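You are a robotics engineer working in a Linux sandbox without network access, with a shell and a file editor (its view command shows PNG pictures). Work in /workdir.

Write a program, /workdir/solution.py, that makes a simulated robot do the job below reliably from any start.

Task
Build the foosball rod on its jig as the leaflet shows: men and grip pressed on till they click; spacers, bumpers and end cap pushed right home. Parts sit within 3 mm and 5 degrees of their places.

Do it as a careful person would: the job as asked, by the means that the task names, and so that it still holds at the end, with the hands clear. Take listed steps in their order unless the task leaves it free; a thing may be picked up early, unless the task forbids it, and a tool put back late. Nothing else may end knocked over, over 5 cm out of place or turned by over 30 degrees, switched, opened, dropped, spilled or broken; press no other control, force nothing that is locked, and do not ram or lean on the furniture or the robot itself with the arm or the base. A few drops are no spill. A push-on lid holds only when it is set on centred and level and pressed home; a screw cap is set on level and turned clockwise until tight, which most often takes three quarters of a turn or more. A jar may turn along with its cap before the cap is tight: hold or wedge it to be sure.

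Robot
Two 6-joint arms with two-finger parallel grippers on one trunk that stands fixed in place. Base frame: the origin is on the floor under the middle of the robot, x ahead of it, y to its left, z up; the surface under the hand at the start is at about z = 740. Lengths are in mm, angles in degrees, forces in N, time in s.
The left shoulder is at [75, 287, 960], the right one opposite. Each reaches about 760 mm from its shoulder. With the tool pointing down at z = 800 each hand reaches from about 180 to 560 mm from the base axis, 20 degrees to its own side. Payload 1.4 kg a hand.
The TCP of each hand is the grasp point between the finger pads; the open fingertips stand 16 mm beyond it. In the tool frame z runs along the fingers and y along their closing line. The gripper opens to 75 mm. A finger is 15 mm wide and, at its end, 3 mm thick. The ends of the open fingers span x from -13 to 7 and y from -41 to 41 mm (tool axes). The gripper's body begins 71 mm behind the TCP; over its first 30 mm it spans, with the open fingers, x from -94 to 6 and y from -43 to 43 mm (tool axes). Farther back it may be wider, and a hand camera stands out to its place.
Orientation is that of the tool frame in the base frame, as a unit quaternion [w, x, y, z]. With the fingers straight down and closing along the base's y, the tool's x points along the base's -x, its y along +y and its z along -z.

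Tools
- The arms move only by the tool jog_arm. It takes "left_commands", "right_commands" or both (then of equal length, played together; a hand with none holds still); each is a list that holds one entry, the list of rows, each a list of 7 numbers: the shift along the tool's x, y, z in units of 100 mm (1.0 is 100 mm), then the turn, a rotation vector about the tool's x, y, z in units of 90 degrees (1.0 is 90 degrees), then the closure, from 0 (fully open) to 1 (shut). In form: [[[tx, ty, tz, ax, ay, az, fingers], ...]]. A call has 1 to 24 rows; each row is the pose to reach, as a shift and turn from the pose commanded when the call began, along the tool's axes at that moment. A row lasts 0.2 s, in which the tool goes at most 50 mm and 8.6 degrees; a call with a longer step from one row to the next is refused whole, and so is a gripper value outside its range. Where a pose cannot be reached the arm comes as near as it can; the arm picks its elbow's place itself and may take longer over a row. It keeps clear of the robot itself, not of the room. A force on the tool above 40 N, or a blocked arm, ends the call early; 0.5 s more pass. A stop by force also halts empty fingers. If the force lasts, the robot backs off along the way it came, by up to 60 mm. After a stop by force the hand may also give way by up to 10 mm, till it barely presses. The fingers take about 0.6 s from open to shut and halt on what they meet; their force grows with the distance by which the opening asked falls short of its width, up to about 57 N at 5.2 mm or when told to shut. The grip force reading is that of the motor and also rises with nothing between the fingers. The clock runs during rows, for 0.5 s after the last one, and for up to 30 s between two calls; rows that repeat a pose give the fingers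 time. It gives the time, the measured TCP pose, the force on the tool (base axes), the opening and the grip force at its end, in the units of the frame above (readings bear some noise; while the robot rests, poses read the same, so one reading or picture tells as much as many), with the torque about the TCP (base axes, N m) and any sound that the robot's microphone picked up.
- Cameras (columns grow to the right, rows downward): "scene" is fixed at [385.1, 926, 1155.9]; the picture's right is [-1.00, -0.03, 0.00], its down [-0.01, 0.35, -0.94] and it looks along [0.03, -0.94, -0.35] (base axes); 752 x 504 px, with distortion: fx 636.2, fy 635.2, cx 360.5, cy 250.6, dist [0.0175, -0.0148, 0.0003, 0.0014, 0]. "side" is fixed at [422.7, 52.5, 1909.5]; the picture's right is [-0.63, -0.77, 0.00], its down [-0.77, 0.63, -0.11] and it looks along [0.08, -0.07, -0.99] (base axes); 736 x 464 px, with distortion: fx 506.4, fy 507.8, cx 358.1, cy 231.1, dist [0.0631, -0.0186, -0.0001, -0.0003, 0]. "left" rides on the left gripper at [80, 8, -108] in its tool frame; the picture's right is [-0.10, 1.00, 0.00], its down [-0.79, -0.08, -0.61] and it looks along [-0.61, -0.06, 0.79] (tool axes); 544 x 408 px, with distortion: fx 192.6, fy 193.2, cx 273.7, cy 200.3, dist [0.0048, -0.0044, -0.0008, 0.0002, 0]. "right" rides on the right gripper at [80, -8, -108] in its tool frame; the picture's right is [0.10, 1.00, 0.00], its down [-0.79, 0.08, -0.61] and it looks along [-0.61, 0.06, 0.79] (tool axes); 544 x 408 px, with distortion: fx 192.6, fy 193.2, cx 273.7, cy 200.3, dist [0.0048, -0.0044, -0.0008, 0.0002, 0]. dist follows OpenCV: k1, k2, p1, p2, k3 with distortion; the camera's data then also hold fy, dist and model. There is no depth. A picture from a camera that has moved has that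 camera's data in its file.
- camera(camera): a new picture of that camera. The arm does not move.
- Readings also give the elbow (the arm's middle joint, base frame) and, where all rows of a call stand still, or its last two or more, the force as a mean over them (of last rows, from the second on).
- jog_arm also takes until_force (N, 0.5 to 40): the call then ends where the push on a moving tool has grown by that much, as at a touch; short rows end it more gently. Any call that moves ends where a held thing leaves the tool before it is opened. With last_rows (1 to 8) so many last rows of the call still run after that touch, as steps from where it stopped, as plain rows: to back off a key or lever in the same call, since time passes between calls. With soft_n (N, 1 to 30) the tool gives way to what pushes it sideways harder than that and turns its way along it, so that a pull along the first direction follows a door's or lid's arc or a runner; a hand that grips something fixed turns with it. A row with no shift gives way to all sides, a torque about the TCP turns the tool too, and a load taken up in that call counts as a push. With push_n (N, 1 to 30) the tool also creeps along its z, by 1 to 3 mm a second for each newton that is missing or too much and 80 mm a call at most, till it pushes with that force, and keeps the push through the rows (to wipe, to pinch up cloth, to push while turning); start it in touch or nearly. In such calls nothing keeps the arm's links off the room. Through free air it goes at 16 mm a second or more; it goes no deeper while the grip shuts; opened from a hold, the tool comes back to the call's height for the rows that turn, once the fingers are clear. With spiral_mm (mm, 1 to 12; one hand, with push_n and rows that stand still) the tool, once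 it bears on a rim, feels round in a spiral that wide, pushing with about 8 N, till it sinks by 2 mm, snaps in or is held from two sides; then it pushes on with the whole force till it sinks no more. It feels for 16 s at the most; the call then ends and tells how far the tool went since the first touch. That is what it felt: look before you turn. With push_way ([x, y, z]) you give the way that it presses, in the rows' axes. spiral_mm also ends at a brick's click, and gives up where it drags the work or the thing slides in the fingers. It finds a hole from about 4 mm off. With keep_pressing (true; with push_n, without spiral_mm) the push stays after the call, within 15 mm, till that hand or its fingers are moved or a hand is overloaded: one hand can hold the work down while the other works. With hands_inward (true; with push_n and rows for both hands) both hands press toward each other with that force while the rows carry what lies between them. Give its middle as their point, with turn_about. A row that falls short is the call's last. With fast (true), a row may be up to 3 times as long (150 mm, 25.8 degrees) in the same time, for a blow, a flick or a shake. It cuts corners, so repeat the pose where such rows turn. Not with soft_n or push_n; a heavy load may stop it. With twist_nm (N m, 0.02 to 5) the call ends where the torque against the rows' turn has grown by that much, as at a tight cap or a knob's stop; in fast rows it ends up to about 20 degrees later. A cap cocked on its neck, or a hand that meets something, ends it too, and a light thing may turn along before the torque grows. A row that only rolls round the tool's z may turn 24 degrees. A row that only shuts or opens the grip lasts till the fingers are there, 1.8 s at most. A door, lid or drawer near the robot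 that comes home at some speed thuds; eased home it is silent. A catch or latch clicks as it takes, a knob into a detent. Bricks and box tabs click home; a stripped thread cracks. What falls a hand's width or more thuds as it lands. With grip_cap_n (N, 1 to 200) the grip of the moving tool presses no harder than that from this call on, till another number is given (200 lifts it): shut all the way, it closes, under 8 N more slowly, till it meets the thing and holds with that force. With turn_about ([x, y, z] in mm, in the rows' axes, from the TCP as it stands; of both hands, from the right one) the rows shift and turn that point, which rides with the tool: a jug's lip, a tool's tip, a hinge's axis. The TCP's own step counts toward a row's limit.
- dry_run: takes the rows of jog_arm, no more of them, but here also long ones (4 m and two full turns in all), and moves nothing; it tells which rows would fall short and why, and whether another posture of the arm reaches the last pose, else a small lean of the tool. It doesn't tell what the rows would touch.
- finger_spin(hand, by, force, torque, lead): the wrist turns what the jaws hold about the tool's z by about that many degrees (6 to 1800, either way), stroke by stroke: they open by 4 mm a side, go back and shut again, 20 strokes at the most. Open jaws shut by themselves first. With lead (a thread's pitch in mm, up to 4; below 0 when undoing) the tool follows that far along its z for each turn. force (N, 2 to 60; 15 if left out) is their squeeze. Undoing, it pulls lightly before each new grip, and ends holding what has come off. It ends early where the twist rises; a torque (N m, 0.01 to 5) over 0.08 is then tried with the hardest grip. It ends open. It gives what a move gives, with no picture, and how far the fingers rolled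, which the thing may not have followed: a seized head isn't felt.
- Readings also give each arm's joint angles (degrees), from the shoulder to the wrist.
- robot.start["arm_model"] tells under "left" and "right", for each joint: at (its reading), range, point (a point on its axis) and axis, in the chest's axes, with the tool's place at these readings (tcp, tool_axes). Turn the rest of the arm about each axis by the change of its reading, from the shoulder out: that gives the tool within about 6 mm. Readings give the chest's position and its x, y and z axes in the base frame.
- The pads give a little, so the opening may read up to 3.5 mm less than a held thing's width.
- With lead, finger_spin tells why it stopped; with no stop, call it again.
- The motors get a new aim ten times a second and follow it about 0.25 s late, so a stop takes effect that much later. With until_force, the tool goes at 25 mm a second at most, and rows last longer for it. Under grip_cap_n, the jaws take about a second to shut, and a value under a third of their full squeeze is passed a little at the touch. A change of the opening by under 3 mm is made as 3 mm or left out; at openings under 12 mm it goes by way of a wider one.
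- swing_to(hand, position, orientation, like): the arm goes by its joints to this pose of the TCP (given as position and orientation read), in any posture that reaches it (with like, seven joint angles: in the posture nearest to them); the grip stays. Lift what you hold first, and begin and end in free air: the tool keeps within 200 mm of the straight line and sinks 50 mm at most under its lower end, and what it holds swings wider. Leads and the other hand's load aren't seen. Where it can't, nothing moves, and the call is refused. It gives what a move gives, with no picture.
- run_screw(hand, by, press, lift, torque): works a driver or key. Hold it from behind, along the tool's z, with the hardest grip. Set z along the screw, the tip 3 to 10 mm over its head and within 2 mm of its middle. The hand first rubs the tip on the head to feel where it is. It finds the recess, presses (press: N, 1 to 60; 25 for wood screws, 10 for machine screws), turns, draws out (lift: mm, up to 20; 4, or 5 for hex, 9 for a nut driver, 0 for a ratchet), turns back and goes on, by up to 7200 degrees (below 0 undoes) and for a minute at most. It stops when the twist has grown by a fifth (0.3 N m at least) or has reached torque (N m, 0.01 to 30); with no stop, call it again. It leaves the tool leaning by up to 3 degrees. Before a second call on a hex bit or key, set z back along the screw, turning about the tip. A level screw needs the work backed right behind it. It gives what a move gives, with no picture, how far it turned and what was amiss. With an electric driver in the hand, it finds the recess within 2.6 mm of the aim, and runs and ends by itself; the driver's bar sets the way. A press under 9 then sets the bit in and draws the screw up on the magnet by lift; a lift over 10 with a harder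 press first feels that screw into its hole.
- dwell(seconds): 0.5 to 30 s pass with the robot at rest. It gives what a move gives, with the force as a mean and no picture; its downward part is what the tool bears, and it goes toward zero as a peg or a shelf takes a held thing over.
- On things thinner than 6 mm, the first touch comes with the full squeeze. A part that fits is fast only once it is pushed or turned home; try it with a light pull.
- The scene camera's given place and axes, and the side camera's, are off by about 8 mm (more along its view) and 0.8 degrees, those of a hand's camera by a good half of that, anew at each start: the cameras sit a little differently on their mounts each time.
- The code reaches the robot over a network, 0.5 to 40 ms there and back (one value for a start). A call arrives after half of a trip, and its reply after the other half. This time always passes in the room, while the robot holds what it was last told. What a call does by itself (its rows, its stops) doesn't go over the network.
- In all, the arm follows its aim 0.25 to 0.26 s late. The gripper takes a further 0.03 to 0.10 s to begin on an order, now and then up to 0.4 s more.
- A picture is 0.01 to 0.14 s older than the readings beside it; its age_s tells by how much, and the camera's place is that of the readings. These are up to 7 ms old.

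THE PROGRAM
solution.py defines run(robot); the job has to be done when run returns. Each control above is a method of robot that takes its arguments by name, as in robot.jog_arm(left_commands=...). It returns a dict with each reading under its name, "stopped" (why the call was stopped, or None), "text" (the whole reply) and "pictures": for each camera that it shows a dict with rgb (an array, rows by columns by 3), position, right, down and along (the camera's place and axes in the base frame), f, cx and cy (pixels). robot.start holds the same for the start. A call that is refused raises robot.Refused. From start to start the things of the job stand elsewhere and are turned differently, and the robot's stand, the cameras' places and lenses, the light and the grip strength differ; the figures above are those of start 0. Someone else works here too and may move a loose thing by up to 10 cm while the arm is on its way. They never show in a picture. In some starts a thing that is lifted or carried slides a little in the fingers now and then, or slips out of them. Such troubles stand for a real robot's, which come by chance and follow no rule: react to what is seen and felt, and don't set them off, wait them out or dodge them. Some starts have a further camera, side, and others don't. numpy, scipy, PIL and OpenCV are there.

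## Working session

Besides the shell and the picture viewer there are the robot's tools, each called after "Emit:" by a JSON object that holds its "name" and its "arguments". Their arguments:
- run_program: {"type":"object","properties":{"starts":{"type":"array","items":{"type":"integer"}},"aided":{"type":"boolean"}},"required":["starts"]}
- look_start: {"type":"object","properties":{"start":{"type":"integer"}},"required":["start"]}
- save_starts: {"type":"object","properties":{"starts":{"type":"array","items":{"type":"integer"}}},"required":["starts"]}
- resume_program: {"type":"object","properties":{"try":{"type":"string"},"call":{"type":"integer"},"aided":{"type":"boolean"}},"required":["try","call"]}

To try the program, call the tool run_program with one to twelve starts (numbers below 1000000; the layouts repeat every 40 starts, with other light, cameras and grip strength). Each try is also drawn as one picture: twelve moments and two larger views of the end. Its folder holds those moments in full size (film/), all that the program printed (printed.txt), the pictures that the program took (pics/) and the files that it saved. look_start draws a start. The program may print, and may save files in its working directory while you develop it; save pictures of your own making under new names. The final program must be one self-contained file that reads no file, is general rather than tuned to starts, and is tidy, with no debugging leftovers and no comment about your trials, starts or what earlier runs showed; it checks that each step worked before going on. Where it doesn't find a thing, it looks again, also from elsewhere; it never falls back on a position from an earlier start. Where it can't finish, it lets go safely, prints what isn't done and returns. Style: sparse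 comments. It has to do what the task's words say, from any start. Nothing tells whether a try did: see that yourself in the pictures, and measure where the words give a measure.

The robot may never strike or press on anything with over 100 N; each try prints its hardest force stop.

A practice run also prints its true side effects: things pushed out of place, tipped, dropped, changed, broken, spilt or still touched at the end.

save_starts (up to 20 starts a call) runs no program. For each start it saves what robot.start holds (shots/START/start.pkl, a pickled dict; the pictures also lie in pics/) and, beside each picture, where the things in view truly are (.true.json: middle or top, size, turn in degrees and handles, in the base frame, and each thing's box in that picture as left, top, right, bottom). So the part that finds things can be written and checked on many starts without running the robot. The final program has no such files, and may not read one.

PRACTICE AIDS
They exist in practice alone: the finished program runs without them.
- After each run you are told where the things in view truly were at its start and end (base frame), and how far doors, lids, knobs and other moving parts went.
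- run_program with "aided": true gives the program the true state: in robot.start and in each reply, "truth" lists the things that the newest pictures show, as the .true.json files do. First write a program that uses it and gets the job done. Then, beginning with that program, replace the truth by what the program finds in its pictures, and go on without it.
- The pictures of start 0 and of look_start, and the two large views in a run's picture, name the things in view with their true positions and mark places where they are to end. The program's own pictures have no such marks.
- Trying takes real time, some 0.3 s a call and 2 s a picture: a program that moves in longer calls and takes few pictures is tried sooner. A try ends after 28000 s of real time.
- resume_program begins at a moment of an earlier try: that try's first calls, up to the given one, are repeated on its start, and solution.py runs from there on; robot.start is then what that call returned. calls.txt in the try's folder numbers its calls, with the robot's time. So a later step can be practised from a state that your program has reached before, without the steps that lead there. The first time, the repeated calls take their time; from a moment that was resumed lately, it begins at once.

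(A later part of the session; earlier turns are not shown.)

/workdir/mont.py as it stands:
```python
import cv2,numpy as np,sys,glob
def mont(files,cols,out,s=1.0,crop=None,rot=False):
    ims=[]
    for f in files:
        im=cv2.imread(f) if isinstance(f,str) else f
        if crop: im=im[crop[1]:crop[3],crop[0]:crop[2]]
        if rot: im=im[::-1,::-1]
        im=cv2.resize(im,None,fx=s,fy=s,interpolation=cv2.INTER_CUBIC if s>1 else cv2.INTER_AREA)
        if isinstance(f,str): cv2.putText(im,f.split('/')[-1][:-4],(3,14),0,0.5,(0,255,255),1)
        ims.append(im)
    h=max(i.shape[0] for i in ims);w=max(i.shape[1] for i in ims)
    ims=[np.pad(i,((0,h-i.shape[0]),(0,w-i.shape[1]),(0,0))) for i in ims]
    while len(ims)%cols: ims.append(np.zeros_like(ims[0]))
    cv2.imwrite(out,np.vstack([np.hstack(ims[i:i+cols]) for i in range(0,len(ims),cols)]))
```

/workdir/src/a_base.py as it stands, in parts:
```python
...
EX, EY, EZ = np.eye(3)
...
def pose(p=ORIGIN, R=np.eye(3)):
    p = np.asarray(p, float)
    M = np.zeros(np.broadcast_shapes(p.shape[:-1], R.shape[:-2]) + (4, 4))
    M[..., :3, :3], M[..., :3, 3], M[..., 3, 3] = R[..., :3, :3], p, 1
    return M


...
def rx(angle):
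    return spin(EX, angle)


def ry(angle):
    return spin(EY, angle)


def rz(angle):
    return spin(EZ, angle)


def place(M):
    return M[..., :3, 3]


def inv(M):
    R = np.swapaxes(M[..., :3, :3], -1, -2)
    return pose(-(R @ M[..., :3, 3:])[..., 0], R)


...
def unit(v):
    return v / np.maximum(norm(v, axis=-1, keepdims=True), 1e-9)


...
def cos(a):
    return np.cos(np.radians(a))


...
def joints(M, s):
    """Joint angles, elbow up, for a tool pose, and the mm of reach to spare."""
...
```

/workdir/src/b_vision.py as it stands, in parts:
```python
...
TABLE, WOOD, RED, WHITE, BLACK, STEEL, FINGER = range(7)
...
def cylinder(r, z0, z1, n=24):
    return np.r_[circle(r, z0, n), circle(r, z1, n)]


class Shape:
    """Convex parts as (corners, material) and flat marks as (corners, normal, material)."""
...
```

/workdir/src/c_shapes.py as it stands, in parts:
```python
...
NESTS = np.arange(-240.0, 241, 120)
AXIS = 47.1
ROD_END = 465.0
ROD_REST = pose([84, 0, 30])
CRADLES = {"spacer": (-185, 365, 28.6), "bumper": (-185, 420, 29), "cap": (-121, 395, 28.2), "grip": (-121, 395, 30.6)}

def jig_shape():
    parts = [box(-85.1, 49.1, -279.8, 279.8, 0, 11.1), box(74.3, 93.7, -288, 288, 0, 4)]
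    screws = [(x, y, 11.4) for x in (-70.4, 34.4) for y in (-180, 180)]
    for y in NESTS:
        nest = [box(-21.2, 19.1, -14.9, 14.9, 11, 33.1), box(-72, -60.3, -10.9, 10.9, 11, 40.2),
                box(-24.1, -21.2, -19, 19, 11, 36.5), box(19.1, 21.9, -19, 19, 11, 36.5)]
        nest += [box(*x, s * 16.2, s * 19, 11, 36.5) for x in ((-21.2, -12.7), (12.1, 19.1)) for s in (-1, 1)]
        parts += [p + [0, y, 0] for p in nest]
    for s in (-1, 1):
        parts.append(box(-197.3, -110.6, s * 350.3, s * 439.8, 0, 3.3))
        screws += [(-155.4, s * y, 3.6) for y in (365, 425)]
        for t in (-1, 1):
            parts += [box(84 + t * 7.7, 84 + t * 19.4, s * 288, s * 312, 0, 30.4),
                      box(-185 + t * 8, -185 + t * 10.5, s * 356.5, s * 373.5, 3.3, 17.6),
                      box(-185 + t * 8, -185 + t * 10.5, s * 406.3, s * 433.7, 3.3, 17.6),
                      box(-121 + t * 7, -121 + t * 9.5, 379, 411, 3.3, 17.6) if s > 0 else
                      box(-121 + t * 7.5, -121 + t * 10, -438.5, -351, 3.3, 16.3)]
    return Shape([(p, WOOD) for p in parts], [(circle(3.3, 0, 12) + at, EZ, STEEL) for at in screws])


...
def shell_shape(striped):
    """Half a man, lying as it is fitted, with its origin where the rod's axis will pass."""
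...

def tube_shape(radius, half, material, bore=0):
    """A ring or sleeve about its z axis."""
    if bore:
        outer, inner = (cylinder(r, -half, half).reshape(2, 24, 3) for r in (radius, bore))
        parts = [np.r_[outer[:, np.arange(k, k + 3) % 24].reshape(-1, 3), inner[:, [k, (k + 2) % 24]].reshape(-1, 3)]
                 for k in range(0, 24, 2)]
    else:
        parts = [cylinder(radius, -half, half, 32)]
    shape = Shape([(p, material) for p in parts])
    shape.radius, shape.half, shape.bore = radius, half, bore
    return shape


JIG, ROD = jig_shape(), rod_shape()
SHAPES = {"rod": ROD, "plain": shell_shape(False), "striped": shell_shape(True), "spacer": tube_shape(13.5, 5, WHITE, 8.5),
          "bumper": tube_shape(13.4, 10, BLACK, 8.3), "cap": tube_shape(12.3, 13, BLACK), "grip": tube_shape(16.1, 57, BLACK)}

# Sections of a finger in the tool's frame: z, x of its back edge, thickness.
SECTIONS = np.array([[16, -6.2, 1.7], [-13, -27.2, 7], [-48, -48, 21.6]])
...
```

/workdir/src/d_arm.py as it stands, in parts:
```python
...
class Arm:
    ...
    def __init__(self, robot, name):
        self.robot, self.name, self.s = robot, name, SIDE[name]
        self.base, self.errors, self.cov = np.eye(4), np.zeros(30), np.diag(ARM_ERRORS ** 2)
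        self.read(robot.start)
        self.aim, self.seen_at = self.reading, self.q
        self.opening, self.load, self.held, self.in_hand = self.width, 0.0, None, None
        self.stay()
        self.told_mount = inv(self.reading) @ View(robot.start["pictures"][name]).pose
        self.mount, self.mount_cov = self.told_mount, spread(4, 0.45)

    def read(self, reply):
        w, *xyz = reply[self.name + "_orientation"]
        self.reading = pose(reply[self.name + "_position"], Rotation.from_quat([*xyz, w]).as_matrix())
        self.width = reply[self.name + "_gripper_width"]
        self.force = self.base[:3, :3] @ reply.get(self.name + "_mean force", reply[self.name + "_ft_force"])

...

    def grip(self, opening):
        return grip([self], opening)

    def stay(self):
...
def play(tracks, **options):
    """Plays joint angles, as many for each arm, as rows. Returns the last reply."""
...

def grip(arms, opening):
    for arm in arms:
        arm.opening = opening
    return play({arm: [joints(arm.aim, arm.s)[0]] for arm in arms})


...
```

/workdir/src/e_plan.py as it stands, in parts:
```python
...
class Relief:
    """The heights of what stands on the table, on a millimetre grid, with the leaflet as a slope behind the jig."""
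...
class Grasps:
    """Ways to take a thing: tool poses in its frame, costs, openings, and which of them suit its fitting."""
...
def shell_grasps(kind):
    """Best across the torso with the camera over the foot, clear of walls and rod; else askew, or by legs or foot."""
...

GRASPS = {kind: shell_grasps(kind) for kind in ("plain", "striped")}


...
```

View /workdir/v/a.png

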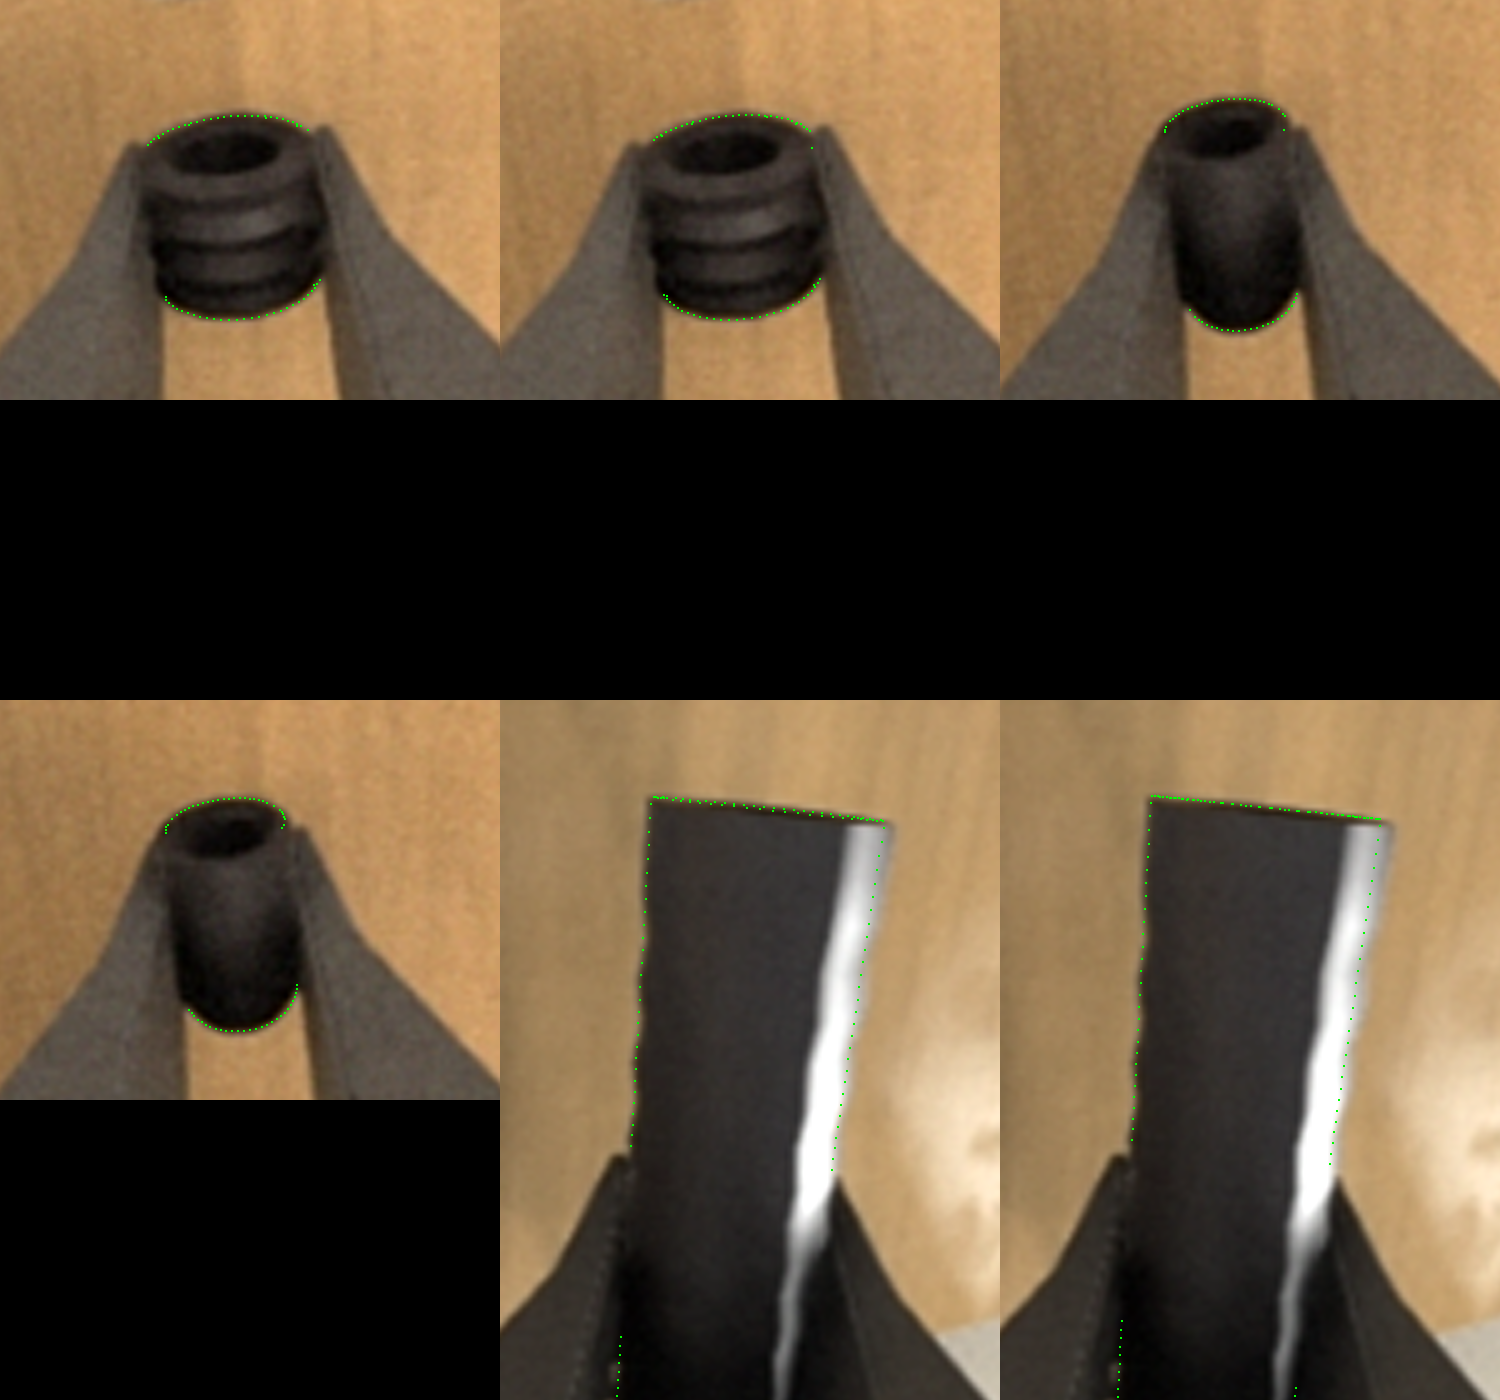

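```bash
cd /workdir; cp -r src src_old1; python3 - <<'E'
import re
p='src/c_shapes.py'; s=open(p).read()
s=s.replace('AXIS = 47.1','AXIS = 47.4').replace('11, 33.1)','11, 33.4)')
a=s.index('def tube_shape'); b=s.index('JIG, ROD = ')
s=s[:a]+'''def tube_shape(radius, half, material, bore=0, chamfer=0.0, squash=1.0):
    """A ring or sleeve about its z axis, squashed along its y."""
    outer = np.r_[cylinder(radius, chamfer - half, half - chamfer), cylinder(radius - chamfer, -half, half)].reshape(4, 24, 3)
    inner = cylinder(bore, -half, half).reshape(2, 24, 3)
    parts = [np.r_[outer[:, np.arange(k, k + 3) % 24].reshape(-1, 3), inner[:, [k, (k + 2) % 24]].reshape(-1, 3)]
             for k in range(0, 24, 2)] if bore else [outer.reshape(-1, 3)]
    shape = Shape([(p * [1, squash, 1], material) for p in parts])
    shape.radius, shape.half, shape.bore = radius, half, bore
    return shape


'''+s[b:]
a=s.index('SHAPES = '); b=s.index('# Sections of a finger')
s=s[:a]+'''TUBES = {"spacer": (13.5, 5, WHITE, 8.5), "bumper": (13.6, 10, BLACK, 8.3, 1.2),
         "cap": (12.4, 13, BLACK, 0, 1.0), "grip": (16.1, 57, BLACK, 0, 0.5)}
SHAPES = {"rod": ROD, "plain": shell_shape(False), "striped": shell_shape(True), **{k: tube_shape(*v) for k, v in TUBES.items()}}

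'''+s[b:]
s=s.replace('''CRADLES = {''','''HOMES = {"spacer": 260, "bumper": 275, "cap": 455, "grip": 441.5}
CRADLES = {''')
open(p,'w').write(s)

p='src/d_arm.py'; s=open(p).read()
s=s.replace('''    def grip(self, opening):
        return grip([self], opening)
''','''    def grip(self, opening, force=200):
        return grip([self], opening, force)
''').replace('''def grip(arms, opening):
    for arm in arms:
        arm.opening = opening
    return play({arm: [joints(arm.aim, arm.s)[0]] for arm in arms})''','''def grip(arms, opening, force=200):
    for arm in arms:
        arm.opening = opening
    return play({arm: [joints(arm.aim, arm.s)[0]] for arm in arms}, grip_cap_n=force)''')
s=s.replace('''        self.opening, self.load, self.held, self.in_hand = self.width, 0.0, None, None
''','''        self.opening, self.load = self.width, 0.0
        self.held = self.taken = self.in_hand = None
''')
open(p,'w').write(s)

p='src/e_plan.py'; s=open(p).read()
s=s.replace('''GRASPS = {kind: shell_grasps(kind) for kind in ("plain", "striped")}
''','''def tube_grasps(kind):
    """Across the sides, at a slant to the axis that is small for fitting; else, for a ring, by its faces."""
    shape, families = SHAPES[kind], []
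    for slant, extra in ((10, 0), (0, 0.1), (20, 0.1), (-15, 1), (30, 1), (40, 1.2), (50, 1.6), (70, 3), (90, 3)):
        lead = 1 if slant > 25 else 3.5
        tip = [-7 * cos(slant), 0, shape.half - {"cap": 6, "grip": 32}.get(kind, lead) * (slant < 60) - 6.6 * cos(slant) - lead * (slant > 60)]
        if slant > 60:
            tip[2] = max(tip[2] - 6, -shape.half + 1) if not shape.bore else tip[2]
        for flip in (0, 180):
            tool = rx(flip) @ pose(tip, ry(slant - 90)) @ pose([-0.4, 0, -16])
            tools = rz(np.arange(0, 360, 15)) @ tool
            backward = flip and not shape.bore
            suits = slant <= (10 if backward else 50)
            families += [(tools, extra + tight + 0.5 * backward, round(2 * shape.radius + room), suits) for room, tight in ((14, 0), (7, 0.5))]
    if shape.bore:
        for flip in (0, 180):
            tools = rz(np.arange(0, 360, 15)) @ rx(flip) @ pose([-2, 0, 0], ry(-90) @ rz(90)) @ pose([-0.4, 0, -16])
            families += [(tools, 3 + tight, round(2 * shape.half + room), False) for room, tight in ((14, 0), (7, 0.5))]
    return Grasps(*families)


def as_gripped(kind, M):
    """How a tube at M in the tool's frame lies once the jaws have shut: its mouth leads and its x points to the hand."""
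    axis = M[:3, 2]
    if abs(axis[1]) > 0.7:
        return pose(place(M) * [1, 0, 1], np.c_[-EZ, -EX, EY])
    axis = unit(axis * [1, 0, 1])
    if SHAPES[kind].bore and axis[0] + 0.3 * axis[2] < 0:
        axis = -axis
    y = EY if axis[0] + 0.3 * axis[2] > 0 else -EY
    return pose(place(M) * [1, 0, 1], np.c_[np.cross(y, axis), y, axis])


def on_rod(s, y, roll):
    """Poses of a tube on that side of the rod, its z inward and its x leaning from upright toward the robot."""
    return pose(np.multiply.outer(y, s * EY) + AXIS * EZ, ry(-np.asarray(roll, float)) @ pose(R=np.c_[EZ, -s * EX, -s * EY]))


GRASPS = {kind: tube_grasps(kind) if kind in TUBES else shell_grasps(kind) for kind in SHAPES if kind != "rod"}
BARE = Relief([])
''')
open(p,'w').write(s)
E
python3 - <<'E'
exec(open('/workdir/dev/env2.py').read())
print(np.linalg.det(on_rod(1,300,0)),np.linalg.det(on_rod(-1,300,10)), np.linalg.det(as_gripped('spacer',rx(90))))
G=GRASPS['spacer']; print(len(G.tools)); print(inv(G.tools[0])); print(as_gripped('spacer',inv(G.tools[5]))); print(inv(G.tools[-1]))
print(on_rod(1,300,0)@G.tools[0])
E
```

```text
1.0 1.0000000000000002 1.0
960
[[ 0.17  0.    0.98  6.52]
 [ 0.    1.    0.   -0.  ]
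 [-0.98  0.    0.17 10.08]
 [ 0.    0.    0.    1.  ]]
[[ 0.17  0.    0.98  6.52]
 [ 0.    1.    0.   -0.  ]
 [-0.98  0.    0.17 10.08]
 [ 0.    0.    0.    1.  ]]
[[-0.26 -0.97 -0.    0.4 ]
 [-0.   -0.    1.   -0.  ]
 [-0.97  0.26 -0.   14.  ]
 [ 0.    0.    0.    1.  ]]
[[  0.    -1.     0.     0.  ]
 [ -0.98   0.    -0.17 308.17]
 [  0.17   0.    -0.98  56.19]
 [  0.     0.     0.     1.  ]]
```

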